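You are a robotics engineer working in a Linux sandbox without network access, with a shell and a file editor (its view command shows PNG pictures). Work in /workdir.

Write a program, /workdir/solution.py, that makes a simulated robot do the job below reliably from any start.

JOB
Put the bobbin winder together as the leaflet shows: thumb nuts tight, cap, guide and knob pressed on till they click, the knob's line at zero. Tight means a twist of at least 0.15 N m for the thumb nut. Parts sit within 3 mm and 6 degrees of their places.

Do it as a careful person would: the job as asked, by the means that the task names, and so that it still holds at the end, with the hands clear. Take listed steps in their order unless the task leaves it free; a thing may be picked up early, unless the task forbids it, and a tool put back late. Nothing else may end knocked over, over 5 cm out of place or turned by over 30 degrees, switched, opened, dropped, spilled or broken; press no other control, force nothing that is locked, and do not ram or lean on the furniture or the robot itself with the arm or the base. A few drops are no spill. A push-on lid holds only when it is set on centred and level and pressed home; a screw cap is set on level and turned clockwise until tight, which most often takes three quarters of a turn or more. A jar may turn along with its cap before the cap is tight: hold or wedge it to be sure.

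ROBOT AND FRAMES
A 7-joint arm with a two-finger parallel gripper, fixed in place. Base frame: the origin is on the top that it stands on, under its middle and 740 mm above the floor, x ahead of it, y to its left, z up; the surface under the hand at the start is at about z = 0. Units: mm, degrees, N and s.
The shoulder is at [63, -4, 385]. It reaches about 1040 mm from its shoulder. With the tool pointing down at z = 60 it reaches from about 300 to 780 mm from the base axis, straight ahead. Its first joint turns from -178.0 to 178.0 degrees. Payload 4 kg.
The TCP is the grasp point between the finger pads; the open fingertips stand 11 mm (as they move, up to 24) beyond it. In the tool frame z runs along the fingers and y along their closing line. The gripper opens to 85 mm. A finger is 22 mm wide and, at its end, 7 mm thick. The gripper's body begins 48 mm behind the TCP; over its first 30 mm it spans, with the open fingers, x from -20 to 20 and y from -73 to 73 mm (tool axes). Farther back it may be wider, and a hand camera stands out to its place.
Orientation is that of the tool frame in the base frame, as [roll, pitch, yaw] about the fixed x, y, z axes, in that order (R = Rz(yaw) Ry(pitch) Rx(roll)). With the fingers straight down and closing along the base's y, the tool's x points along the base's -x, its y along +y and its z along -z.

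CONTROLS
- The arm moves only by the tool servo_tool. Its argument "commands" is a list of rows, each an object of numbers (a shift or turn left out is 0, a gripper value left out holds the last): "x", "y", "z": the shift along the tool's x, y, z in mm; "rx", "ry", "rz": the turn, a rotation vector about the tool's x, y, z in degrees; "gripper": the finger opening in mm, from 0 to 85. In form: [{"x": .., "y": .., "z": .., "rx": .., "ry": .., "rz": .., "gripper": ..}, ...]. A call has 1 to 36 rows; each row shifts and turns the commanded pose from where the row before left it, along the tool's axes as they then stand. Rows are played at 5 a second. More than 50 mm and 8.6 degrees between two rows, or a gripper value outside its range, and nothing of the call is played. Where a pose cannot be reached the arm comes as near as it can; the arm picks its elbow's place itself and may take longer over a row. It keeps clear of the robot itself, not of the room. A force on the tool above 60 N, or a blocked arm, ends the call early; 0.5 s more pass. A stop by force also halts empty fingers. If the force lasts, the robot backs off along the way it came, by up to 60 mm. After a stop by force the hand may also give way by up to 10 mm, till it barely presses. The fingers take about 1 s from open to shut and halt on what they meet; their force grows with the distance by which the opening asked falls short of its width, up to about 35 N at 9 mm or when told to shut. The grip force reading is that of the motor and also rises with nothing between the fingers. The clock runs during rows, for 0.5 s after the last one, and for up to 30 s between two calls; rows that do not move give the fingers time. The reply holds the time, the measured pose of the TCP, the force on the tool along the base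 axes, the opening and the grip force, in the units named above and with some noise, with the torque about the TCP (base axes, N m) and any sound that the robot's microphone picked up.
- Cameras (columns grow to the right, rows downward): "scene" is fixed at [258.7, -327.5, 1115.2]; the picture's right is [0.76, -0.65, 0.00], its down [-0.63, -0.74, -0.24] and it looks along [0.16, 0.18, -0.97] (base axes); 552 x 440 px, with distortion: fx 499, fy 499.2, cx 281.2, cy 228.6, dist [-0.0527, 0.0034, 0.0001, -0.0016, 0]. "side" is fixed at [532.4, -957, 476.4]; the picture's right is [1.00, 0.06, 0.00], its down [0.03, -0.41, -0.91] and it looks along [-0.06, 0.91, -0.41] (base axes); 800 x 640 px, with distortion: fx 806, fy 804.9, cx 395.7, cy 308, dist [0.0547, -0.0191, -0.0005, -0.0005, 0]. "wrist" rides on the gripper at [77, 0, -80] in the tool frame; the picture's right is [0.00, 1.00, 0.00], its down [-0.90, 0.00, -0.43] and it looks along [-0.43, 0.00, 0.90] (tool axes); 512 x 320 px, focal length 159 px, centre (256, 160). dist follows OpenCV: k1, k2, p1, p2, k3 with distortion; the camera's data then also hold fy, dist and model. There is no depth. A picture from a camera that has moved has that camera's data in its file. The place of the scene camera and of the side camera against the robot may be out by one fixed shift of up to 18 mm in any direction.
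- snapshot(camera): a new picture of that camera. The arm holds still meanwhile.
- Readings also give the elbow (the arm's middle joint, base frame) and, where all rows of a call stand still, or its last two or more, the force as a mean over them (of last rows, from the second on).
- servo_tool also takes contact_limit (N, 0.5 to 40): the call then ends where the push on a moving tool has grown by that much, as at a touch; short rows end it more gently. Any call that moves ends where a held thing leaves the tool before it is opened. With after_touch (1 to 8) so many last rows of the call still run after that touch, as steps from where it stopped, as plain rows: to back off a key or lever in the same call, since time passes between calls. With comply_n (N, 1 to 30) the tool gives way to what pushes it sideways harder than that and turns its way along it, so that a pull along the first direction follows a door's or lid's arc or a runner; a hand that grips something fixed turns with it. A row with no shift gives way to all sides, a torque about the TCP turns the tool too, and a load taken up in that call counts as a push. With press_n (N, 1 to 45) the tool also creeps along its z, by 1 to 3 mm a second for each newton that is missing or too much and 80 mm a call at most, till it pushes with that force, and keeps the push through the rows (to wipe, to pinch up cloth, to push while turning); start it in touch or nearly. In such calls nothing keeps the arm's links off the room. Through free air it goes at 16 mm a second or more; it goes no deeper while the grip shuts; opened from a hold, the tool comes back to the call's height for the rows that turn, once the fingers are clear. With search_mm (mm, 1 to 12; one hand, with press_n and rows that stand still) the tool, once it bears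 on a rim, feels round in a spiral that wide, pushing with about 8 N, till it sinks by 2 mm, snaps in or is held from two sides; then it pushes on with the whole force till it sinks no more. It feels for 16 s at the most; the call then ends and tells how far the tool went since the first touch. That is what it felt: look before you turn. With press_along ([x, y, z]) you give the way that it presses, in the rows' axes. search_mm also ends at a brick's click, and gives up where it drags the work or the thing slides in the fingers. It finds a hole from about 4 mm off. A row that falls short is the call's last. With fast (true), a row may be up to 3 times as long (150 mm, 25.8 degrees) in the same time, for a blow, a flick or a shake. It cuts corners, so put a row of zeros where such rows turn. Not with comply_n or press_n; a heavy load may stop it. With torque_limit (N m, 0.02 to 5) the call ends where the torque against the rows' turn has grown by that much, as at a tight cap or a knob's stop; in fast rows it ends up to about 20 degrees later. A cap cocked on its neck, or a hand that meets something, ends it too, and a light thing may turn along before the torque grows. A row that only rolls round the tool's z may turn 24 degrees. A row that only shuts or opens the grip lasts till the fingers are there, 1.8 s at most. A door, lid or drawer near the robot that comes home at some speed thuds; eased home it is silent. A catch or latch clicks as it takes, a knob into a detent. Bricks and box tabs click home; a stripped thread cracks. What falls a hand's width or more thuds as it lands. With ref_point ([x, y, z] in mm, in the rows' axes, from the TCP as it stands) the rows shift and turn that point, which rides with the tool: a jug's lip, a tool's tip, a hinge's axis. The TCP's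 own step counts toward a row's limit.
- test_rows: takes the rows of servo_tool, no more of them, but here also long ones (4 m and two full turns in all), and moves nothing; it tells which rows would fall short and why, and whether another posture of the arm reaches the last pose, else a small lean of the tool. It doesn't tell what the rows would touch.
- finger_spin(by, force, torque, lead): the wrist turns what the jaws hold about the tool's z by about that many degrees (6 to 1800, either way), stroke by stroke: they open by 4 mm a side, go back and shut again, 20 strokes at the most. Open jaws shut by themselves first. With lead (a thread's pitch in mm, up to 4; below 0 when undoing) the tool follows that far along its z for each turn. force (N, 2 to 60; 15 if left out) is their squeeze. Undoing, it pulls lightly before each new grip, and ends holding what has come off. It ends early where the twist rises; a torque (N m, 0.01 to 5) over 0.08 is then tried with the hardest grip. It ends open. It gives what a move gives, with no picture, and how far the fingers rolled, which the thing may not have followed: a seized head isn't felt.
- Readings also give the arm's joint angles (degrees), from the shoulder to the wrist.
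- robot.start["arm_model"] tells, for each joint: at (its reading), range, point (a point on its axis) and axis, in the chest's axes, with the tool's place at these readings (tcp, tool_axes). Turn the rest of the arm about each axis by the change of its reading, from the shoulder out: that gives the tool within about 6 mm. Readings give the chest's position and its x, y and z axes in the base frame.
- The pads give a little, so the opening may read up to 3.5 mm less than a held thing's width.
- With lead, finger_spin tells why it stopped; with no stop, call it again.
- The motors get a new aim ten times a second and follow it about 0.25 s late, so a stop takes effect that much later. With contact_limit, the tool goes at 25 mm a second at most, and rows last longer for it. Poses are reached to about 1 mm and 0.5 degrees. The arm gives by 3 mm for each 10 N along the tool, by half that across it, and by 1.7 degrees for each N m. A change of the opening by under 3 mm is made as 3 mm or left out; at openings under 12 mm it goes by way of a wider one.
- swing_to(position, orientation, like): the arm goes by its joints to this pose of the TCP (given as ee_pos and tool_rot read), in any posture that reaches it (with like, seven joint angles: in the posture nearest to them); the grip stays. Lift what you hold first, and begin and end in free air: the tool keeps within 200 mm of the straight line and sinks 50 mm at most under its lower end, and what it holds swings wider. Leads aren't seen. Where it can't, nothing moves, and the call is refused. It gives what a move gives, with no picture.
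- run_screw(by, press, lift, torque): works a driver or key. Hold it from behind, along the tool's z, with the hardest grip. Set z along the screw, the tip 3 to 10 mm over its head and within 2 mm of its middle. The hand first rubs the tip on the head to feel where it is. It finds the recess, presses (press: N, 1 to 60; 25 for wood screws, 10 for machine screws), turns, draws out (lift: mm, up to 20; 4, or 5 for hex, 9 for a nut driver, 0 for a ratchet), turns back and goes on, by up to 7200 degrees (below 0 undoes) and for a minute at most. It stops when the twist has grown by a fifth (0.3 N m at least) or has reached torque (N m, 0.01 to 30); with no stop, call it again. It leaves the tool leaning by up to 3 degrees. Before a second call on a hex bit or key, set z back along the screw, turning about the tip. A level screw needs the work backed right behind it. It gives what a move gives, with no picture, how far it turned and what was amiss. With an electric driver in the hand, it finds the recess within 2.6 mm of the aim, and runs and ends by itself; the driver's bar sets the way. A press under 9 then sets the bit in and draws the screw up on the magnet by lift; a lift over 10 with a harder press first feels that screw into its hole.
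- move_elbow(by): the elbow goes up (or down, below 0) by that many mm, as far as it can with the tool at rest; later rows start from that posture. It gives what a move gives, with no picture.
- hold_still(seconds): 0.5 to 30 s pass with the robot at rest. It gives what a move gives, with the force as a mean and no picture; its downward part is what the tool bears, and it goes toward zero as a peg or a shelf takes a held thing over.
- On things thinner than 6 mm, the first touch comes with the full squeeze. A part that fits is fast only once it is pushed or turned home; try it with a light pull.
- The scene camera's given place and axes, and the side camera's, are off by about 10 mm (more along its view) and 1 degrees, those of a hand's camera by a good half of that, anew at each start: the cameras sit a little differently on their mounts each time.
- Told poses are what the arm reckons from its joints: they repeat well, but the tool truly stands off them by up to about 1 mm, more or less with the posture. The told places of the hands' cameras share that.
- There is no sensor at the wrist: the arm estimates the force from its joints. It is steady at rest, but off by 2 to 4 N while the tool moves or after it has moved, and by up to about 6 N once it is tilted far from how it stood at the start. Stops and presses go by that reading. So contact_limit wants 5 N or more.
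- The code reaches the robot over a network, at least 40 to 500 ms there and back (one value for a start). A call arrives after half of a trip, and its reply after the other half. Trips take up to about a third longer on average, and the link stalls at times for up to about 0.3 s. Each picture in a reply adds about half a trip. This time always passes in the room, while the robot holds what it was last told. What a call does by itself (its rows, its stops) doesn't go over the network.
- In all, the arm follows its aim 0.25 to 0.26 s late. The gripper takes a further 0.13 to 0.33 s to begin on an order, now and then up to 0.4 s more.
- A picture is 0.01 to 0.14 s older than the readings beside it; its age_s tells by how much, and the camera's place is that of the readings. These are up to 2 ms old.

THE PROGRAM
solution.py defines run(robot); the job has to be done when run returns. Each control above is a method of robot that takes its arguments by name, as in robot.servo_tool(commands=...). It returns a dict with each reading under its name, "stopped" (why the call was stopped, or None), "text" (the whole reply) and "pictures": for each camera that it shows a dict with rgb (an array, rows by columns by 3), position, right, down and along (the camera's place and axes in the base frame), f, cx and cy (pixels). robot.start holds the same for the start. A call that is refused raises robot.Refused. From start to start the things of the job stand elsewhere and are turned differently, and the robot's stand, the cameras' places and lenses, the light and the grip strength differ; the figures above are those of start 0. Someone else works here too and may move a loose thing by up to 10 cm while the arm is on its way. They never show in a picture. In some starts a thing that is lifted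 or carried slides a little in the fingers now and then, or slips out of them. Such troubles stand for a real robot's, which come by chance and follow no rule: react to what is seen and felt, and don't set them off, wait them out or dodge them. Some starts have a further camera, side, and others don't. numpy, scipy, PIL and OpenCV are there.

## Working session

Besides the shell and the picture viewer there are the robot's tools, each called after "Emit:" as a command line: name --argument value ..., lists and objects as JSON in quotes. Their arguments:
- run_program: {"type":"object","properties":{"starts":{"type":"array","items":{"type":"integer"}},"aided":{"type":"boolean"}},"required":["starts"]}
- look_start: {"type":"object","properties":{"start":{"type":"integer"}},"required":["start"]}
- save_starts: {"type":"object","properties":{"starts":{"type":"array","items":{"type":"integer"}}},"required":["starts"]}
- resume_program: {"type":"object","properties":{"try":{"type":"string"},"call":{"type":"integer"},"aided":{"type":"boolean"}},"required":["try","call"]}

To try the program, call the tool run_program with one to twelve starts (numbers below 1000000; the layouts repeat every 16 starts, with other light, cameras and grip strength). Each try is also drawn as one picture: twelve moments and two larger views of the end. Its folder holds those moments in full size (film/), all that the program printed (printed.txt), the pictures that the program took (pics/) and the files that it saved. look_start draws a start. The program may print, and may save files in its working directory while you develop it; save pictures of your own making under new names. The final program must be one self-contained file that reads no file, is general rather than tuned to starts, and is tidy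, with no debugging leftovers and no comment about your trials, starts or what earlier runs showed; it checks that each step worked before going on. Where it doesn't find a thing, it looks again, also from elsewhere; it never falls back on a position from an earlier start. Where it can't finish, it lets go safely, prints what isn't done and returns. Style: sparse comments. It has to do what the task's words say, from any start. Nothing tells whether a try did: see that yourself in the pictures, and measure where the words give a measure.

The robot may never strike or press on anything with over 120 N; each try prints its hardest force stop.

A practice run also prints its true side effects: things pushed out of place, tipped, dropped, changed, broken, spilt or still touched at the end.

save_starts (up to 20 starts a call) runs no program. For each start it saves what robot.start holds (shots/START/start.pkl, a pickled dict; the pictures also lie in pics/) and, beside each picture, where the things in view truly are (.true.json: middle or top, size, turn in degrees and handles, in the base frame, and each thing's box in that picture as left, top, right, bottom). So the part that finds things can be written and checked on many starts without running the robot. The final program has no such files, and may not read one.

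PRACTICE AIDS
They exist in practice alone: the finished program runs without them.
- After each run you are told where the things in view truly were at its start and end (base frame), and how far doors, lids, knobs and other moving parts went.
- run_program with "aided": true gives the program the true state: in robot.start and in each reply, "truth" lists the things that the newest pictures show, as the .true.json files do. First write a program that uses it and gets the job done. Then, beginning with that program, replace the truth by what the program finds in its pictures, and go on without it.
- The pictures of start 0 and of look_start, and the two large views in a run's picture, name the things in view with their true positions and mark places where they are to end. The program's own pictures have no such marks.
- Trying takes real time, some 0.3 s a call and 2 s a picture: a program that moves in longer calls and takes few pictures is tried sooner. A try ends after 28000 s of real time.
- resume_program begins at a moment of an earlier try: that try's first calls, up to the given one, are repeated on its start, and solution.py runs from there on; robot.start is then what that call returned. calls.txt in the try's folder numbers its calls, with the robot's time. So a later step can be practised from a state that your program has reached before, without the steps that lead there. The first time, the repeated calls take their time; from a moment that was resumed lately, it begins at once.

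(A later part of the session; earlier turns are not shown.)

```bash
cd /workdir && cat src/e_finding.py src/f_arm.py
```

```text
# ---------------------------------------------------------------- finding things

def wood_tint(tint):
    """The commonest tint that could be the bench's."""
    edges = [np.arange(0.1, 0.42, 0.01), np.arange(-0.58, -0.22, 0.01)]
    counts = np.histogram2d(tint[..., 0].ravel(), tint[..., 1].ravel(), edges)[0]
    counts = cv2.GaussianBlur(counts, (0, 0), 1.5, borderType=cv2.BORDER_CONSTANT)
    peaks = np.argwhere((counts == cv2.dilate(counts, np.ones((7, 7)))) & (counts > 0.25 * counts.max()))
    tints = peaks * 0.01 + [0.105, -0.575]
    return tints[np.argmin(tints[:, 1] - 0.5 * tints[:, 0])]


def wood_seen(view):
    """Points on the rim of the bench top as far as this view shows it."""
    mask = cv2.erode((view.wood & ~view.covered).astype(np.uint8), np.ones((3, 3)))
    rims = [c[:, 0] for c in cv2.findContours(mask, cv2.RETR_EXTERNAL, cv2.CHAIN_APPROX_NONE)[0]
            if cv2.contourArea(c) > 1500]
    points = view.on_level(np.vstack(rims + [np.zeros((0, 2))]), 0)
    return points[norm(points - view.eye, axis=1) < 3 * view.eye[2], :2]


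def hull(points):
    return cv2.convexHull(np.asarray(points, np.float32))[:, 0].astype(float)


def sides_of(polygon):
    """Outward normals and offsets of a convex polygon."""
    run = np.roll(polygon, -1, 0) - polygon
    normals = run[:, ::-1] * [1, -1] / norm(run, axis=1)[:, None]
    return normals, (normals * polygon).sum(1)


def inside(polygon, points):
    """How deep the points lie inside a convex polygon."""
    normals, offsets = sides_of(polygon)
    return (offsets - points[..., :2] @ normals.T).min(-1)


class Plan:
    """What the views say about a level grid over the bench."""

    def __init__(self, views, bench, cell):
        self.views, self.cell, self.corner = views, cell, bench.min(0) - 60
        xs, ys = (np.arange(a, b + 60, cell) for a, b in zip(self.corner, bench.max(0)))
        self.points = np.stack([*np.meshgrid(xs, ys), np.zeros((len(ys), len(xs)))], -1)

    def share(self, test, z):
        """In what share of the views each cell at this height passes the test."""
        hits = seen = 0
        for view in self.views:
            layers = (np.dstack([test(view), np.ones_like(view.wood)]) & ~view.covered[..., None]).astype(np.float32)
            values = sample(layers, view.project(self.points + z * UP), cv2.BORDER_CONSTANT)
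            hits, seen = hits + values[..., 0], seen + values[..., 1]
        return hits / (seen + 0.05)

    def match(self, layers, span, yaws, count=1):
        """The best poses for a pattern; layers are maps with the zones of the pattern that they should fill."""
        ticks = np.arange(-(span // self.cell), span // self.cell + 1) * self.cell
        x, y = np.meshgrid(ticks, ticks)
        found = []
        for yaw in yaws:
            c, s = np.cos(np.radians(yaw)), np.sin(np.radians(yaw))
            score = 1
            for values, zone in layers:
                kernel = zone(c * x + s * y, c * y - s * x).astype(np.float32)
                score = score * cv2.filter2D(values.astype(np.float32), -1, kernel / kernel.sum(),
                                             borderType=cv2.BORDER_CONSTANT)
            best = np.unravel_index(score.argmax(), score.shape)
            found.append((score[best], frame(self.points[best], yaw=yaw)))
        return sorted(found, key=lambda entry: -entry[0])[:count]


def is_pale(view):
    return (norm(view.tint - [-0.14, 0.22], axis=-1) < 0.17) & (view.light > 45) & ~view.wood


def find_housing(views, bench):
    plan = Plan(views, bench, 5)
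    bare = np.minimum(plan.share(lambda view: view.wood, 30) * 2, 1)
    body = plan.share(lambda view: is_pale(view) | view.coloured('green'), 45)

    def beyond(x, y):
        return np.maximum(abs(x) - 130, abs(y) - 70)

    score, pose = plan.match([(body, lambda x, y: beyond(x, y) < 0),
                              (bare, lambda x, y: abs(beyond(x, y) - 15) < 12)], 190, range(0, 180, 3))[0]
    green = cv2.GaussianBlur(plan.share(lambda view: view.coloured('green'), 65), (0, 0), 3)

    def greenness(option):
        spots = apply(option, [[*SOCKET, 0], [100, 26, 0]])[:, :2]
        return sample(green, (spots - plan.corner) / plan.cell).sum()

    return max((pose, pose @ frame(yaw=180)), key=greenness) if score > 0.3 else None


def find_leaflet(views, bench, housing):
    plan = Plan(views, bench, 8)
    bare = np.minimum(plan.share(lambda view: view.wood, 0) * 2, 1)
    bare[norm((plan.points - housing[:3, 3])[..., :2], axis=-1) < 110] = 1
    low, high = (plan.share(is_pale, z) for z in (30, 170))
    foot = (1 - bare) * (inside(bench, plan.points) > 60)
    score, pose = plan.match([(foot, lambda x, y: (abs(x) < 205) & (abs(y - 14) < 14)),
                              (bare, lambda x, y: ((abs(x) < 245) & (abs(y + 14) < 14))
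                               | ((abs(abs(x) - 232) < 14) & (abs(y) < 30))),
                              (low, lambda x, y: (abs(x) < 205) & (abs(y - 30 * LEAFLET_SLOPE) < 8)),
                              (high, lambda x, y: (abs(x) < 205) & (abs(y - 170 * LEAFLET_SLOPE) < 8))],
                             260, range(0, 360, 3))[0]
    return refit_leaflet(views, pose) if score > 0.1 else None


def refit_leaflet(views, pose):
    views = [view.cutout() for view in views]
    pose = best_shift(views, LEAFLET, pose, level_grid(30, 4), step=6, half=2)[0]
    return refine(views, LEAFLET, pose, (8, 8, 0, 0, 0, 3), reaches=(6, 4, 3, 2), step=5)[0]


def calibrate(views, housing, mount):
    """Where the camera truly sits on the hand, from views of the housing taken with different turns."""
    for reach in (24, 4):
        shifts = np.vstack([level_grid(reach, reach / 7) + z * UP for z in np.linspace(-0.6, 0.6, 5) * reach])
        sightings = []
        for view in views:
            pose = best_shift([view], HOUSING, housing, shifts, half=max(reach / 6 / view.grain(housing[:3, 3]), 0.9))[0]
            pose, quality = refine([view], HOUSING, pose, (5, 5, 8, 0.6, 0.6, 2), reaches=(4, 3, 2, 1.5, 1, 1))
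            if quality > 0.4 and Outline(view, HOUSING, pose).share > 0.55:
                sightings.append((view.told, inv(view.pose) @ pose, view.grain(pose[:3, 3])))
        if len(sightings) < 3:
            return None

        def misses(values):
            back = inv(nudged(housing, values[6:]) @ frame(DECK * UP))
            offs = [back @ told @ nudged(np.eye(4), values[:6]) @ seen @ frame(DECK * UP) for told, seen, _ in sightings]
            pose = nudged(housing, values[6:])
            return np.concatenate([np.r_[off[:3, 3] / [0.25, 0.25, 0.4], turn_of(off) / [0.15, 0.15, 0.1]] / grain
                                   for off, (_, _, grain) in zip(offs, sightings)]
                                  + [values[:6] / [10, 10, 10, 0.7, 0.7, 0.7], [pose[2, 3] / 0.4], pose[2, :2] / 0.002])

        values = least_squares(misses, np.r_[mount[:3, 3], turn_of(mount), np.zeros(6)], loss='soft_l1').x
        mount, housing = nudged(np.eye(4), values[:6]), nudged(housing, values[6:])
        for view in views:
            view.pose = view.told @ mount
    return mount, frame(housing[:3, 3], yaw=heading(housing[:, 0]))


def find_rack(views, bench, others):
    plan = Plan(views, bench, 4)

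    def over(name):
        return lambda x, y: np.hypot(abs(x + 140 - np.mean(PEGS[name])) - 60, y) < 11

    board = plan.share(lambda view: view.tint[..., 0] > 0.06, 12)
    score, pose = plan.match([(plan.share(lambda view: view.coloured('red'), 26), over('washer')),
                              (plan.share(lambda view: view.coloured('grey'), 26), over('disc')),
                              (board, lambda x, y: (abs(x + 25) < 135) & (abs(abs(y) - 23) < 7))],
                             165, range(0, 360, 3))[0]
    if score < 0.02:
        return None
    return refine(views, FULL_RACK, pose @ frame([-140, 0, 0]), (4, 4, 0, 0, 0, 2), others, (2.5, 2, 1.5, 1), step=2.5)[0]


def grown(mask, pixels):
    return cv2.dilate(mask, cv2.getStructuringElement(cv2.MORPH_ELLIPSE, (2 * pixels + 1,) * 2)) > 0


def blobs(view, known, bench):
    """Colours, middles and sizes of the patches on the bench that no known thing explains."""
    free = ~grown(view.mask(known), 2) & ~view.covered
    for colour in ('purple', 'red', 'green', 'blue', 'yellow', 'plain'):
        mask = (view.coloured(colour) & free).astype(np.uint8)
        mask = cv2.morphologyEx(cv2.morphologyEx(mask, cv2.MORPH_CLOSE, np.ones((2, 2))), cv2.MORPH_OPEN, np.ones((3, 3)))
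        free &= ~grown(mask, 2)
        _, _, stats, middles = cv2.connectedComponentsWithStats(mask)
        for (*corner, width, height, area), middle in zip(stats[1:], middles[1:]):
            point = view.on_level(middle, 8)
            area = area * view.grain(point) ** 2 * (view.pose[:3, 2] @ (point - view.eye)) / norm(point - view.eye)
            whole = min(corner) > 0 and (np.add(corner, [width, height]) < view.size).all()
            if whole and inside(bench, point) > 8 and norm(point - view.eye) < 2.2 * view.eye[2] and 60 < area < 7000:
                yield colour, middle, area


def best_views(views, points, others, count=3):
    """The closest views that show most of the points."""
    chosen = []
    for view in sorted(views, key=lambda view: norm(points[0] - view.eye)):
        if len(chosen) == count or chosen and norm(points[0] - view.eye) > 1.5 * norm(points[0] - chosen[0].eye):
            break
        if view.shows(points, others, shrink=0).mean() > 0.7:
            chosen.append(view)
    return chosen


def colour_match(view, kind, pose):
    """From 0 to 1: whether the part's colour fills its outline and ends there."""
    body = view.mask([(kind.shape, pose)])
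    rim = grown(body, 3) & ~grown(body, 1) & ~view.covered
    family = view.coloured('plain' if kind.colour in PLAIN else kind.colour)
    fill = view.share(view.coloured(kind.colour), apply(pose, kind.core))
    spill = family[rim].mean() if rim.any() else 1.0
    return min(1.0, 0.15 + fill / 0.6) * (1 - spill) ** 2


def judge(views, kind, pose, others, slack=(2, 2, 0.5, 0, 0, 8)):
    """Fits a resting part to the views; returns a score from 0 to 1 and the pose."""
    round_and_upright = not kind.period and abs(pose[2, 2]) > 0.99
    slack = (*slack[:5], 0 if round_and_upright else slack[5])
    pose, quality = refine(views, kind.shape, pose, slack, others, (2, 1.5, 1, 1), pivot=kind.centre)
    return quality * np.mean([colour_match(view, kind, pose) for view in views]), pose


def identify(view, views, kinds, colour, pixel, area, others, level=0.0):
    """The kinds that a patch could be, each with its best score and pose."""
    spot = view.on_level(pixel, level + 10)
    views = best_views(views, spot + np.vstack([level_grid(10, 10), 15 * UP]), others) or [view]
    options = {}
    for kind in kinds:
        if kind.colour != colour and not (colour == 'plain' and kind.colour in PLAIN):
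            continue
        for stance, rotation in kind.stances.items():
            period = (180 if kind.flips else 360) if stance == 'lying' else kind.period
            guesses = []
            for yaw in np.arange(0, max(period, 1), 8 if kind.shape.radius > 50 else 15):
                pose = kind.resting(turn([0, 0, yaw]) @ rotation, level * UP)
                centre = apply(pose, kind.centre)
                pose = shifted(pose, view.on_level(pixel, centre[2]) - centre)
                if yaw == 0 and not fits_patch(view, kind, pose, area):
                    break
                spacing = max(0.9 * views[0].grain(spot), 1.2)
                guesses.append(best_shift(views[:2], kind.shape, pose, level_grid(7, spacing)))
            for pose, _ in sorted(guesses, key=lambda guess: -guess[1])[:3 if stance == kind.usual else 1]:
                score, pose = judge(views, kind, pose, others)
                score *= 1 if stance == kind.usual else 0.85
                if score > options.get(kind, (0.1,))[0]:
                    options[kind] = score, pose
    return options


def fits_patch(view, kind, pose, area):
    """Whether the part, so placed, is about the size and the shade of the patch."""
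    core = apply(pose, kind.core)
    ray = core.mean(0) - view.eye
    size = cv2.contourArea(cv2.convexHull(view.project(core).astype(np.float32))) / 0.75 ** 2
    size *= view.grain(core.mean(0)) ** 2 * (view.pose[:3, 2] @ ray) / norm(ray)
    return 0.25 < area / size < (9 if kind.name == 'bobbin' else 3)
# ---------------------------------------------------------------- the arm

class Arm:
    """Kinematics from the robot's own model, for many postures at once."""

    def __init__(self, start):
        model = start['arm_model']
        chest = frame(start['chest position'], np.array(start['chest axes']).T)
        self.rest, self.limits = np.array(model['at'], float), np.array(model['range'], float)
        self.points = apply(chest, model['point'])
        axes = np.array(model['axis']) @ chest[:3, :3].T
        self.axes = axes / norm(axes, axis=1)[:, None]
        self.tool = chest @ frame(model['tcp'], Rotation.from_matrix(np.array(model['tool_axes']).T).as_matrix())
        self.skew = np.cross(np.eye(3), self.axes[:, None])
        self.foot = self.points[0] * [1, 1, 0]

    def forward(self, joints):
        """Tool poses, and the points and axes of the joints."""
        angles = np.radians(joints - self.rest)[..., None, None]
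        turns = np.eye(3) + np.sin(angles) * self.skew + (1 - np.cos(angles)) * (self.skew @ self.skew)
        rotation, shift = np.tile(np.eye(3), (len(joints), 1, 1)), np.zeros((len(joints), 3))
        points, axes = [], []
        for number, (point, axis) in enumerate(zip(self.points, self.axes)):
            points.append(rotation @ point + shift)
            axes.append(rotation @ axis)
            rotation = rotation @ turns[:, number]
            shift = points[-1] - rotation @ point
        poses = np.tile(np.eye(4), (len(joints), 1, 1))
        poses[:, :3, :3], poses[:, :3, 3] = rotation, shift
        return poses @ self.tool, np.stack(points, 1), np.stack(axes, 1)

    def solve(self, poses, seeds, rounds=25):
        """Joints that reach the poses with the seeds' upper-arm twist, and how far inside their range."""
        joints, free = np.array(seeds, float), [0, 1, 3, 4, 5, 6]
        todo = np.arange(len(joints))
        for _ in range(rounds):
            now, points, axes = self.forward(joints[todo])
            twist = Rotation.from_matrix(poses[todo, :3, :3] @ now[:, :3, :3].transpose(0, 2, 1)).as_rotvec()
            error = np.hstack([(poses[todo, :3, 3] - now[:, :3, 3]) / 300, twist])
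            slope = np.concatenate([np.cross(axes, now[:, None, :3, 3] - points) / 300, axes], 2)[:, free]
            step = np.linalg.solve(slope @ slope.transpose(0, 2, 1) + 3e-4 * np.eye(6), slope @ error[..., None])[..., 0]
            step *= np.minimum(1, 0.6 / (abs(step).max(1, keepdims=True) + 1e-9))
            joints[np.ix_(todo, free)] += np.degrees(step)
            todo = todo[abs(error).max(1) > 3e-3]
            if not len(todo):
                break
        joints = wrap(joints)
        spare = self.spare(joints).min(1)
        spare[todo] = -np.inf
        return joints, spare

    def spare(self, joints):
        return np.minimum(joints - self.limits[:, 0], self.limits[:, 1] - joints)

    def postures(self, poses):
        """For each pose its easiest posture and a cost, which is infinite out of reach."""
        poses, twists = np.array(poses), np.array([0, 30, -30, 60, -60])
        wrists = poses[:, :3, 3] - 310 * poses[:, :3, 2] - self.foot
        bearing = np.degrees(np.arctan2(wrists[:, 1], wrists[:, 0]))
        seeds = np.tile([0.0, 45, 0, 95, 0, 40, 0], (len(poses), len(twists), 1))
        seeds[..., 0], seeds[..., 2] = bearing[:, None] + 0.6 * twists, twists
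        seeds, goals = seeds.reshape(-1, 7), np.repeat(poses, len(twists), 0)
        off = self.forward(seeds)[0][:, :3, :3].transpose(0, 2, 1) @ goals[:, :3, :3]
        roll = np.degrees(np.arctan2(off[:, 1, 0] - off[:, 0, 1], off[:, 0, 0] + off[:, 1, 1]))
        seeds[:, 6] = roll * np.sign(self.axes[6] @ self.tool[:3, 2])
        joints, spare = self.solve(goals, seeds)
        flipped = wrap(joints * [1, 1, 1, 1, 1, -1, 1] + [0, 0, 0, 0, 180, 0, 180])
        joints = np.stack([joints, flipped], 1)
        room = self.spare(joints)
        cost = ((np.maximum(0, 1 - room / [25, 15, 25, 12, 35, 15, 40]) ** 2 * [3, 3, 3, 2, 3, 3, 3]).sum(-1)
                + np.maximum(0, 1 - abs(joints[..., 5]) / 25) + np.maximum(0, 1 - joints[..., 3] / 40) * 3
                + (abs(joints[..., 2]) / 70) ** 2 + (abs(joints[..., 4]) / 130) ** 2)
        usable = (room > [3, 3, 3, 1, 8, 3, 8]).all(-1) & np.isfinite(spare)[:, None] & (joints[..., 3] > 15)
        cost = np.where(usable, cost, np.inf).reshape(len(poses), -1)
        best, rows = cost.argmin(1), np.arange(len(poses))
        return joints.reshape(len(poses), -1, 7)[rows, best], cost[rows, best]


def box_distances(points, boxes, most=45):
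    """How far each box is from the nearest point, up to most; points are given as three rows."""
    low, high = boxes[:, ::2].astype(np.float32), boxes[:, 1::2].astype(np.float32)
    near = ((points > low.min(0)[:, None] - most) & (points < high.max(0)[:, None] + most)).all(0)
    squares = 0
    for row, a, b in zip(points[:, near], low.T[..., None], high.T[..., None]):
        squares = squares + (row - np.clip(row, a, b)) ** 2
    return np.sqrt(squares.min(1, initial=most ** 2))


class Space:
    """What the hand and the arm have to keep clear of: things, a floor, and a fence round the bench."""
    MARGINS = np.array([1.5] * 4 + [4] * 4 + [6, 6, 8, 8, 8, 10])

    def __init__(self, arm, things, fence, floor=0.0):
        self.arm, self.floor = arm, floor
        self.normals, self.offsets = sides_of(fence)
        points = np.vstack([apply(pose, shape.skin()) for shape, pose in things])
        self.points = np.ascontiguousarray(points.T, np.float32)
        self.tall = points[(points[:, 2] > 90) & (norm((points - arm.foot)[:, :2], axis=1) > 60)][::2]

    def seen_from(self, pose):
        back = inv(pose).astype(np.float32)
        return back[:3, :3] @ self.points + back[:3, 3:]

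    def room(self, tool, gap, load=None):
        """Distance to spare round the hand; load is a held shape with its pose in the tool's frame."""
        boxes = hand_boxes(gap)
        # The very tips are meant to come close to whatever bears a part.
        boxes[:4, 5] -= [6, 6, 3, 3]
        ways = np.vstack([-UP, np.c_[self.normals, np.zeros(len(self.normals))]])
        turned_ways = (ways @ tool[:3, :3])[:, None]
        extents = np.maximum(boxes[:, ::2] * turned_ways, boxes[:, 1::2] * turned_ways).sum(-1)
        planes = (np.r_[-self.floor, self.offsets - 10] - ways @ tool[:3, 3])[:, None] - extents
        room = (np.minimum(box_distances(self.seen_from(tool), boxes), planes.min(0)) - self.MARGINS).min()
        if load is not None:
            shape, pose = load
            bounds = np.stack([shape.corners.min(0), shape.corners.max(0)], 1).reshape(1, 6)
            lowest = apply(tool @ pose, shape.corners)[:, 2].min()
            room = min(room, box_distances(self.seen_from(tool @ pose), bounds)[0] - 2, lowest - 2)
        return room

    def arm_room(self, tool, joint_points):
        chain = [*joint_points[[1, 3, 5]], apply(tool, [0, 0, -190])]
        room = np.inf
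        for a, b, radius in zip(chain, chain[1:], (60, 60, 55)):
            share = np.clip((self.tall - a) @ (b - a) / ((b - a) @ (b - a)), 0, 1)
            nearest = norm(self.tall - a - share[:, None] * (b - a), axis=1).min()
            room = min(room, min(nearest, b[2], (self.offsets - self.normals @ b[:2]).min()) - radius)
        return room

    def room_along(self, poses, gap, least=0.0):
        room, way = np.inf, [poses[0]]
        for pose in poses[1:]:
            way += between(way[-1], pose, 16, 8)
        for tool in sorted(way, key=lambda tool: tool[2, 3]):
            room = min(room, self.room(tool, gap))
            if room < least:
                break
        return room

    def swing_is_free(self, route, gap, load):
        """Whether the arm can go by its joints through these postures, with a berth between the ends."""
        joints = np.vstack([np.linspace(a, b, int((abs(b - a) * [4, 4, 3, 3, 2, 2, 1]).sum() / 8) + 2)
                            for a, b in zip(route, route[1:])])
        tools, points, _ = self.arm.forward(joints)
        gone = np.r_[0, np.cumsum(norm(np.diff(tools[:, :3, 3], axis=0), axis=1))]
        ends = [min(0, self.room(tools[i], gap, load)) for i in (0, -1)]
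        berth = np.minimum(np.minimum(ends[0] + 0.3 * gone, ends[1] + 0.3 * (gone[-1] - gone)) - 3, 28)
        order = np.argsort(tools[:, 2, 3])
        return all(min(self.room(tools[i], gap, load), self.arm_room(tools[i], points[i])) >= berth[i] for i in order)


def between(start, end, step, angle):
    """Poses on the straight way from start to end."""
    shift, twist = end[:3, 3] - start[:3, 3], turn_of(end[:3, :3] @ start[:3, :3].T)
    count = int(max(norm(shift) / step, norm(twist) / angle)) + 1
    return [nudged(start, np.r_[shift, twist] * i / count) for i in range(1, count + 1)]


def rows_through(poses):
    steps = [inv(a) @ b for a, b in zip(poses, poses[1:])]
    return [dict(zip(('x', 'y', 'z', 'rx', 'ry', 'rz'), map(float, np.r_[s[:3, 3], turn_of(s)]))) for s in steps]


class Hand:
    """The robot's controls, with its latest readings."""

    def __init__(self, robot):
        self.robot, self.arm = robot, Arm(robot.start)
        self.mount = np.eye(4)
        self.note(robot.start)
        picture = robot.start['pictures']['wrist']
        self.wood = wood_tint(tint_of(picture['rgb']))
        self.view = View(picture, self.mount, self.tool, self.gap, self.wood)

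    def note(self, reply):
        self.reply = reply
        self.tool = frame(reply['ee_pos'], Rotation.from_euler('xyz', reply['tool_rot'], degrees=True).as_matrix())
        self.joints, self.gap = np.array(reply['joint angles'], float), reply['finger_gap']
        self.force = np.array(reply['contact_force'], float)

    def call(self, name, **arguments):
        self.note(getattr(self.robot, name)(**arguments))
        trace(self, name, arguments)  #DBG
        return self.reply['stopped']

    def wait(self, seconds=0.5):
        self.call('hold_still', seconds=seconds)

    def look(self):
        self.wait()
        picture = self.robot.snapshot(camera='wrist')['pictures']['wrist']
        self.view = View(picture, self.mount, self.tool, self.gap, self.wood)
        keep(self, picture)  #DBG
        return self.view

    def footprint(self):
        """Points round the ground that the arm now covers."""
        joints = self.arm.forward(self.joints[None])[1][0]
        return np.vstack([circle(85, 0, point)[:, :2] for point in joints[[1, 3, 5]]]
                         + [circle(40, 0, apply(self.tool, point))[:, :2]
                            for point in itertools.product((-50, 90), (-65, 65), (0,))])

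    def grip(self, opening):
        self.call('servo_tool', commands=[{'gripper': float(opening)}])

    def glide(self, *poses, step=25.0, **limits):
        """Moves on straight lines through the poses; returns why it stopped early, or None."""
        path = [self.tool]
        for pose in poses:
            path += between(path[-1], pose, step, 6)
        rows = rows_through(path)
        for first in range(0, len(rows), 36):
            stopped = self.call('servo_tool', commands=rows[first:first + 36], **limits)
            if stopped:
                return stopped
        return None

    def settle(self, pose, tolerance=0.15):
        for _ in range(3):
            self.wait()
            off = inv(self.tool) @ pose
            if norm(off[:3, 3]) < tolerance and norm(turn_of(off)) < 0.3:
                break
            self.glide(pose)

    def routes(self, goal):
        """Ways to a posture: direct, or lifted at either end, shortest first."""
        ends = np.array([self.joints, goal])
        lifted = []
        for joints, tool in zip(ends, self.arm.forward(ends)[0]):
            out = (tool[:3, 3] - self.arm.foot) * [1, 1, 0]
            inward = out * (420 / norm(out) - 1)
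            poses = np.array([shifted(tool, rise * UP + pull * inward)
                              for rise, pull in ((70, 0), (150, 0), (150, 0.5), (250, 0.2), (250, 0.8), (380, 0.8))])
            found, spare = self.arm.solve(poses, np.tile(joints, (len(poses), 1)))
            found = found[(spare > 2) & (abs(found - joints).max(1) < 100) & (poses[:, 2, 3] < 560)]
            lifted.append([[]] + [[q] for q in found] + [[joints - [0, lean, 0, 0, 0, 0, 0]] for lean in (15, 30)])
        routes = [[ends[0], *a, *b, goal] for a in lifted[0] for b in lifted[1]]
        return sorted(routes, key=lambda r: abs(np.diff(r, axis=0))[:, :6].max(1).sum() + 10 * len(r))

    def swing(self, pose, joints):
        angles = Rotation.from_matrix(pose[:3, :3]).as_euler('xyz', degrees=True)
        stopped = self.call('swing_to', position=pose[:3, 3].tolist(), orientation=angles.tolist(), like=joints.tolist())
        if stopped:
            raise Trouble(f'the arm was stopped on its way: {stopped}')

    def travel(self, pose, joints, space, load=None):
        """Swings to the pose by a free route."""
        refusals = 0
        for route in self.routes(joints):
            if not space.swing_is_free([self.joints, *route[1:]], self.gap, load):
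                continue
            try:
                for stop in route[1:]:
                    legs = int(abs(stop - self.joints)[:6].max() / 60) + 1
                    for leg in np.linspace(self.joints, stop, legs + 1)[1:]:
                        self.swing(pose if np.allclose(leg, joints) else self.arm.forward(leg[None])[0][0], leg)
                return
            except self.robot.Refused:
                refusals += 1
                if refusals == 2:
                    break
        raise NoWay('no free way there')
```

```bash
cd /workdir && cat src/g_bench.py src/h_scout.py src/i_grasps.py
```

```text
# ---------------------------------------------------------------- what is where

class Part:
    """A loose thing, with a score and a pose for each kind that it could be."""

    def __init__(self, options, racked=False):
        self.options, self.racked = options, racked
        self.kind = max(options, key=lambda kind: options[kind][0])

    @property
    def score(self):
        return self.options[self.kind][0]

    @property
    def pose(self):
        return self.options[self.kind][1]

    @property
    def centre(self):
        return apply(self.pose, self.kind.centre)


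class Bench:
    """The bench and the things on it, as last seen."""

    def __init__(self):
        self.outline = self.housing = self.leaflet = self.rack = None
        self.parts, self.mounted, self.steps = [], [], list(STEPS)

    def widen(self, views):
        known = [] if self.outline is None else [self.outline]
        self.outline = hull(np.vstack(known + [wood_seen(view) for view in views]))

    def find_fixtures(self, views):
        self.housing = find_housing(views, self.outline)
        if self.housing is not None:
            self.leaflet = find_leaflet(views, self.outline, self.housing)
            self.rack = None
            self.rack = find_rack(views, self.outline, self.fixtures())
        if any(pose is None for pose in (self.housing, self.leaflet, self.rack)):
            return False
        self.stock_rack()
        return True

    def refit_fixtures(self, views):
        self.leaflet = refit_leaflet(views, self.leaflet)
        near = sorted(views, key=lambda view: norm(view.eye - apply(self.rack, [115, 0, 0])))[:4]
        others = [(HOUSING, self.housing), (LEAFLET, self.leaflet)]
        rack = best_shift(near, FULL_RACK, self.rack, level_grid(14, 2), others, half=1.2)[0]
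        self.rack = refine(near, FULL_RACK, rack, (3, 3, 0, 0, 0, 2), others, (3, 2, 1.5, 1), step=2.5)[0]
        self.stock_rack()

    def fixtures(self):
        things = [(STAND, np.eye(4)), (HOUSING, self.housing), (LEAFLET, self.leaflet), (RACK, self.rack)]
        return ([(shape, pose) for shape, pose in things if pose is not None]
                + [(kind.shape, self.housing @ pose) for kind, pose in self.mounted])

    def things(self, without=None):
        return self.fixtures() + [(part.kind.shape, part.pose) for part in self.parts if part is not without]

    def free_spots(self, foot, near, without):
        """Clear places on the bench within easy reach, best first."""
        spots = level_grid(640, 30) + foot
        spots = spots[(norm(spots - foot, axis=1) > 300) & (inside(self.outline, spots) > 90)]
        taken = np.vstack([apply(pose, shape.skin()[::5])[:, :2] for shape, pose in self.things(without)])
        clear = cKDTree(taken).query(spots[:, :2])[0]
        merit = np.minimum(clear, 130) - 0.05 * norm(spots - near, axis=1) - 0.15 * abs(norm(spots - foot, axis=1) - 470)
        chosen = []
        for index in np.argsort(-merit):
            if clear[index] > 45 and all(norm(spots[index] - spot) > 70 for spot in chosen):
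                chosen.append(spots[index])
        return chosen

    def stock_rack(self):
        self.parts = []
        for name, places in PEGS.items():
            self.parts += [Part({KINDS[name]: (0.8, self.rack @ frame([x, 0, 24]))}, True) for x in places]
        self.parts.append(Part({KINDS['mast']: (0.8, self.rack @ frame([0, 0, 13.5]))}, True))

    def scan(self, views, held=()):
        """Brings the loose parts up to date with these views."""
        for part in list(self.parts):
            core = apply(part.pose, part.kind.core)
            seen = [view for view in views if view.shows(core, self.things(part) + list(held), 6, 0).all()]
            view = min(seen, key=lambda view: norm(view.eye - part.centre), default=None)
            if view and not part.racked and view.grain(part.centre) < 2.5 and view.share(view.wood, core) > 0.6:
                self.parts.remove(part)
        wanted = [step.kind for step in self.steps]
        racked = [part.kind for part in self.parts if part.racked]
        kinds = [kind for kind in KINDS.values() if wanted.count(kind) > racked.count(kind)]
        for view in views:
            screens = self.fixtures() + list(held)
            sure = [part for part in self.parts if part.racked or part.score > 0.55 or part.kind.name == 'cone']
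            known = screens + [(part.kind.shape, part.pose) for part in sure]
            for colour, pixel, area in blobs(view, known, self.outline):
                options = identify(view, views, kinds, colour, pixel, area, known)
                if options:
                    self.admit(Part(options))

    def admit(self, part):
        """Adds a part, or pools it with those already known at its place."""
        rivals = [other for other in self.parts
                  if norm(other.centre - part.centre) < 0.4 * (other.kind.width + part.kind.width) + 4]
        options = {}
        for kind, (score, pose) in itertools.chain(*(one.options.items() for one in [*rivals, part])):
            if score > options.get(kind, (0,))[0]:
                options[kind] = score, pose
        if Part(options).score > 0.3 and not any(other.racked for other in rivals):
            self.parts = [other for other in self.parts if other not in rivals] + [Part(options)]

    def review(self, part, views):
        """Judges a part anew from closer views, and forgets it if it is not there."""
        others = self.things(part)
        for kind, (_, pose) in list(part.options.items()):
            pose = best_shift(views, kind.shape, pose, level_grid(6, 1), others)[0]
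            part.options[kind] = judge(views, kind, pose, others, (2, 2, 0.5, 0, 0, 8))
        print('   review', {k.name: round(float(v[0]), 2) for k, v in part.options.items()}, part.centre.round(1))  #DBG
        if max(score for score, _ in part.options.values()) < 0.2:
            self.parts.remove(part)

    def choose(self):
        """Shares the parts out among the steps still to do, and returns those that suit the first."""
        wanted = [step.kind for step in self.steps]
        scores = np.array([[part.options.get(kind, (0,))[0] for part in self.parts] + [0] for kind in wanted])
        chosen = []
        for row, column in zip(*linear_sum_assignment(scores, maximize=True)):
            if scores[row, column] >= 0.2:
                self.parts[column].kind = wanted[row]
                chosen += [self.parts[column]] if wanted[row] is wanted[0] else []
        return chosen
# ---------------------------------------------------------------- looking round

class Scout:
    """Moves the camera about to fill in the bench."""

    def __init__(self, hand, bench):
        self.hand, self.bench = hand, bench
        self.home = hand.footprint()
        self.rounds = 0

    def space(self, without=None, floor=0.0):
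        fence = hull(np.vstack([self.bench.outline, self.home]))
        return Space(self.hand.arm, self.bench.things(without), fence, floor)

    def visit(self, pose, joints, space):
        """A view from this pose, or None if there is no free way to it."""
        points = self.hand.arm.forward(joints[None])[1][0]
        if min(space.room(pose, self.hand.gap), space.arm_room(pose, points)) < 12:
            return None
        try:
            self.hand.travel(pose, joints, space)
        except NoWay:
            return None
        return self.hand.look()

    def stations(self, height, spacing):
        """Reachable poses that turn the camera to the ground; they differ from round to round."""
        poses, phase = [], 0.37 * self.rounds % 1
        self.rounds += 1
        for radius in np.arange(130 + phase * spacing, 850, spacing):
            for bearing in np.arange(phase, 2 * np.pi * radius / spacing) * np.degrees(spacing / radius):
                position = self.hand.arm.foot + turn([0, 0, bearing]) @ [radius, 0, height]
                poses += [frame(position, pointing_down(bearing + yaw, tilt))
                          for yaw, tilt in ((0, 28), (0, 45), (80, 22), (-80, 22), (0, -10))]
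        joints, costs = self.hand.arm.postures(poses)
        return [(pose, q) for pose, q, cost in zip(poses, joints, costs) if cost < 3]

    def sweep(self, floor, margin, least):
        """Yields views from above the floor, till the bench and a margin round it have been seen."""
        cells = level_grid(1500, 40) + self.hand.arm.foot
        unseen, stations = np.ones(len(cells), bool), self.stations(floor + 45, 0.3 * floor + 70)
        for _ in range(20):
            space, fixtures = self.space(floor=floor), self.bench.fixtures()
            wanted = np.nonzero(unseen & (inside(self.bench.outline, cells) > -margin))[0]

            def covered(view, screens):
                near = wanted[norm((cells[wanted] - view.eye)[:, :2], axis=1) < 1.2 * view.eye[2]]
                return near[view.shows(cells[near], screens, 12)]

            def worth(station, screens):
                count = len(covered(self.hand.view.moved(station[0]), screens))
                return count / (1 + abs(station[1] - self.hand.joints).max() / 200) * (count >= least)

            ranked = sorted((s for s in stations if space.room(s[0], self.hand.gap) > 12), key=lambda s: -worth(s, ()))
            scored = [(worth(station, fixtures), station) for station in ranked[:40]]
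            views = (self.visit(*station, space) for score, station in sorted(scored, key=lambda s: -s[0]) if score)
            view = next(filter(None, views), None)
            if view is None:
                return
            unseen[covered(view, fixtures)] = False
            yield view

    def views_of(self, point, distance, floor, count):
        """Views of a point from well spread sides and slants."""
        poses = []
        for yaw, tilt in itertools.product(range(0, 360, 20), (5, 22, 42)):
            pose = frame(rotation=pointing_down(yaw, tilt))
            camera = self.hand.view.moved(pose).pose
            poses.append(shifted(pose, point - apply(camera, [0, -0.1 * distance, distance])))
        options = [(pose, q) for pose, q, cost in zip(poses, *self.hand.arm.postures(poses)) if cost < 4]
        space, views = self.space(floor=floor), []

        def novelty(option):
            turns = [norm(turn_of(inv(view.tool) @ option[0])) for view in views]
            return min(turns + [62]) - 0.12 * abs(option[1] - self.hand.joints).max()

        while options and len(views) < count:
            options.sort(key=novelty)
            views += filter(None, [self.visit(*options.pop(), space)])
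        return views

    def survey(self):
        """Finds the fixtures from on high, then the camera's place on the hand, then the loose parts."""
        hand, bench = self.hand, self.bench
        views = [hand.view]
        bench.widen(views)
        hand.glide(shifted(hand.tool, max(0, 350 - hand.tool[2, 3]) * UP))
        for _ in range(3):
            for view in self.sweep(300, 120, 25):
                views.append(view)
                bench.widen([view])
            if bench.find_fixtures(views):
                break
        else:
            raise Trouble('the housing, the leaflet or the rack was not found')
        for distance in (210, 260, 310):
            close = self.views_of(apply(bench.housing, DECK * UP), distance, 120, 7)
            found = calibrate(close, bench.housing, hand.mount)
            if found:
                break
        else:
            raise Trouble('the housing could not be measured')
        hand.mount, bench.housing = found
        for view in views:
            view.pose = view.told @ hand.mount
        bench.outline = None
        bench.widen(views + close)
        bench.refit_fixtures(views + close)
        low = list(self.sweep(110, -10, 4))
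        bench.refit_fixtures(low + close)
        bench.scan(low + close)
# ---------------------------------------------------------------- planning grasps

BACK_OFF = 75.0


def backed(tool, distance):
    return tool @ frame([0, 0, -distance])


def tip_corners(rotation, gap):
    """The corners of a fingertip about the TCP, the lower one first."""
    corners = np.array([[-11, 0, fingertip(gap)], [11, 0, fingertip(gap)]]) @ rotation.T
    return corners[np.argsort(corners[:, 2].round(6), kind='stable')]


def level_grasp(width, height, tips, tilt, lean=0):
    """The tool's pose about a thing that rests on the origin, with the camera toward +x."""
    rotation = pointing_down(0, tilt)
    slant, rise = np.radians(max(abs(tilt), 0.01)), 0.75 * min(height - tips, 16)
    ahead = min(rise / np.tan(slant), 22 / np.cos(slant) - rise * np.tan(slant))
    offset = (ahead - rise * np.tan(slant)) / 2 * (1 if tilt >= 0 else -1)
    grasp = frame([-offset, 0, 0] - tip_corners(rotation, width)[0], rotation)
    return frame([0, 0, tips + (width / 2 + 14) * np.sin(np.radians(abs(lean)))], turn([lean, 0, 0])) @ grasp


def raising_grasp(kind, tilt):
    """The tool's pose about an upright part such that it can also lie on the side away from the fingers."""
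    rotation = pointing_down(0, tilt)
    low, high = tip_corners(rotation, kind.width)
    reach = min(kind.width / 2 - 1.5, 8) * np.sign(tilt)
    return frame([reach - high[0], 0, max(kind.tips, 1.5) - low[2]], rotation)


class Move:
    """A pose of the tool at a part, with the ways there and back and what it all costs."""

    def __init__(self, tool, pose, width, cost=0.0):
        self.tool, self.hold, self.width, self.cost = tool, inv(tool) @ pose, width, cost
        self.opening = min(width + 15, 85)
        self.there = self.back = self.joints = self.stance = None
        self.checked = False

    @property
    def pose(self):
        return self.tool @ self.hold


class Planner:
    """Finds ways to take a part and to set it down. With fine, it tries more and accepts less room."""

    def __init__(self, scout, part, fine=False):
        self.scout, self.arm, self.part, self.kind, self.fine = scout, scout.hand.arm, part, part.kind, fine
        self.with_part, self.without_part = scout.space(), scout.space(part)

    def carrying_picks(self, tilts, leans=(0,)):
        """Grasps that leave the part as it rests."""
        kind, pose = self.kind, self.part.pose
        corners = apply(pose, kind.shape.corners)
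        floor, height = corners[:, 2].min(), np.ptp(corners[:, 2])
        foot = np.r_[apply(pose, kind.shape.middle)[:2], floor]
        standing = abs(pose[2, 2]) > 0.7
        tips = (kind.tips if self.part.racked else max(kind.tips, 0.4)) if standing else max(1.5, height / 2 - 8)
        all_round = standing and not kind.square
        first = heading(pose[:, 0 if standing else 2])
        moves = []
        for side in first + np.arange(0, 360, (5 if self.fine else 15) if all_round else 90):
            place = frame(foot, yaw=side)
            width = kind.width if all_round else np.ptp(corners @ place[:3, 1])
            held = pose @ frame(yaw=(side - first) * np.sign(pose[2, 2])) if all_round and not kind.period else pose
            for tilt, lean in itertools.product(tilts, (0,) if all_round else leans):
                cost = 0.012 * abs(tilt) + 0.008 * max(-tilt, 0) + 0.1 * abs(lean) + (width > kind.width + 9)
                if width < 70:
                    moves.append(Move(place @ level_grasp(width, height, tips, tilt, lean), held, width, cost))
        return self.with_ways(moves)

    def raising_picks(self):
        """Grasps of a lying part that also serve to stand it up."""
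        kind, pose, moves = self.kind, self.part.pose, []
        for pose, tilt in itertools.product([pose, kind.flipped(pose)][:1 + kind.flips], (45, -45, 35, -35, 55, -55)):
            turned_pose = pose @ frame(yaw=heading(-pose[2, :2] * np.sign(tilt)))
            moves.append(Move(turned_pose @ raising_grasp(kind, tilt), pose if kind.period else turned_pose,
                              kind.width, 0.02 * abs(abs(tilt) - 45) + 0.3 * (tilt < 0)))
        return self.with_ways(moves)

    def with_ways(self, picks):
        lift = 5 if not self.part.racked else 32 if self.kind.name == 'mast' else 10
        for pick in picks:
            lifted = shifted(pick.tool, lift * UP)
            pick.opening += 10 * (self.kind.height > 50)
            pick.there = [backed(pick.tool, BACK_OFF), pick.tool], pick.opening, self.with_part
            pick.back = [pick.tool, lifted, backed(lifted, BACK_OFF)], pick.width, self.without_part
        return self.reachable(picks)

    def places(self, hold, width, poses, rise):
        """Ways to lower the part, so held, from this far above any of the poses."""
        moves = []
        for pose in poses:
            tool = pose @ inv(hold)
            lowest = tool[2, 3] + tip_corners(tool[:3, :3], width)[0, 2]
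            above = max(0, apply(pose, self.kind.shape.corners)[:, 2].min() + 0.4 - lowest) * UP
            move = Move(shifted(tool, above), shifted(pose, above), width)
            move.opening = min(width + 11, 85)
            move.there = [shifted(tool, rise * UP), move.tool], width, self.without_part
            move.back = [move.tool, backed(move.tool, BACK_OFF)], move.opening, self.without_part
            moves.append(move)
        return self.reachable(moves)

    def reachable(self, moves):
        """The moves that the arm can make from end to end, cheapest first."""
        if not moves:
            return []
        joints, costs = self.arm.postures([move.tool for move in moves])
        for ends in ([move.back[0][-1] for move in moves], [move.there[0][0] for move in moves]):
            found, spare = self.arm.solve(np.array(ends), joints)
            costs[(spare < 1) | (abs(found - joints).max(1) > 50)] = np.inf
        for move, start, cost in zip(moves, found, costs):
            move.joints, move.cost = start, move.cost + cost
        return sorted((move for move in moves if np.isfinite(move.cost)), key=lambda move: move.cost)

    def cheapest(self, moves):
        """The cheapest move once tight clearance is charged for; None if none is free."""
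        while moves:
            move = min(moves, key=lambda move: move.cost)
            if move.checked:
                return move if np.isfinite(move.cost) else None
            move.cost, move.checked = move.cost + self.tightness(move), True
        return None

    def tightness(self, move):
        room, least = np.inf, -3.5 if self.fine else 0.0
        for poses, gap, space in (move.there, move.back):
            room = min(room, space.room_along(poses, gap, least))
            if room < least:
                return np.inf
        start, space = move.there[0][0], self.without_part
        wide = min(space.arm_room(start, self.arm.forward(move.joints[None])[1][0]), space.room(start, move.there[1]) + 5)
        return np.inf if wide < 0 else max(0, 1 - room / 4) ** 2 + max(0, 1 - wide / 30)

    def fitting(self, step, hold, width):
        """The best way to fit the part, so held, or None."""
        seat = self.scout.bench.housing @ step.seat
        poses = [seat @ frame(yaw=yaw) for yaw in range(0, 360, self.kind.period or 15)]
        return self.cheapest(self.places(hold, width, poses, step.entry - step.seat[2, 3] + step.hover))

    def direct_pick(self, step):
        """The best pick that also serves to fit the part, or None."""
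        if self.part.pose[2, 2] > 0.7:
            picks = self.carrying_picks(self.spinning_tilts(step) if step.fit == 'screw' else self.tilts())
        else:
            picks = self.raising_picks() if self.part.pose[2, 2] > -0.7 and step.fit != 'screw' else []
        groups = {}
        for pick in picks:
            groups.setdefault((pick.hold.round(1) + 0.0).tobytes(), []).append(pick)
        best, least = None, np.inf
        for moves in groups.values():
            pick = self.cheapest(moves) if moves[0].cost < least else None
            place = pick and pick.cost < least and self.fitting(step, pick.hold, pick.width)
            if place and pick.cost + place.cost < least:
                best, least = pick, pick.cost + place.cost
        return best

    def tilts(self):
        return range(-40, 61, 5 if self.fine else 10)

    def spinning_tilts(self, step):
        """The least slant at which the arm gets a nut to its thread."""
        kind = self.kind
        for slant in range(0, 13, 2):
            tilts = [tilt for tilt in {slant, -slant}
                     if self.fitting(step, inv(level_grasp(kind.width, kind.height, kind.tips, tilt)), kind.width)]
            if tilts:
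                return tilts
        return []

    def pick(self, step):
        """The best pick; if it has a stance, the part is first to be set down in that."""
        pick = self.direct_pick(step)
        if pick is None and abs(self.part.pose[2, 2]) < 0.7:
            pick = self.cheapest(self.raising_picks())
            if pick:
                pick.stance = np.eye(3)
        if pick is None:
            pick = self.cheapest(self.carrying_picks(self.tilts(), range(-32, 33, 8)))
            if pick:
                pick.stance = pick.pose[:3, :3]
        return pick

    def staging(self, step, hold, width, stance):
        """A way to set the part down where it can well be taken again, or None."""
        fallback = None
        for spot in self.scout.bench.free_spots(self.arm.foot, self.part.centre, self.part)[:6]:
            poses = [self.kind.resting(turn([0, 0, yaw]) @ stance, spot) for yaw in range(0, 360, 20)]
            moves = self.places(hold, width, poses, 45)
            for _ in range(len(moves) if self.kind.square or stance[2, 2] < 0.7 else 1):
                move = self.cheapest(moves)
                if move is None:
                    break
                moves.remove(move)
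                fallback = fallback or move
                later = copy.copy(self)
                later.part = Part({self.kind: (1, self.kind.resting(move.pose[:3, :3], spot))})
                later.with_part = self.without_part
                if later.direct_pick(step):
                    return move
        return fallback
```

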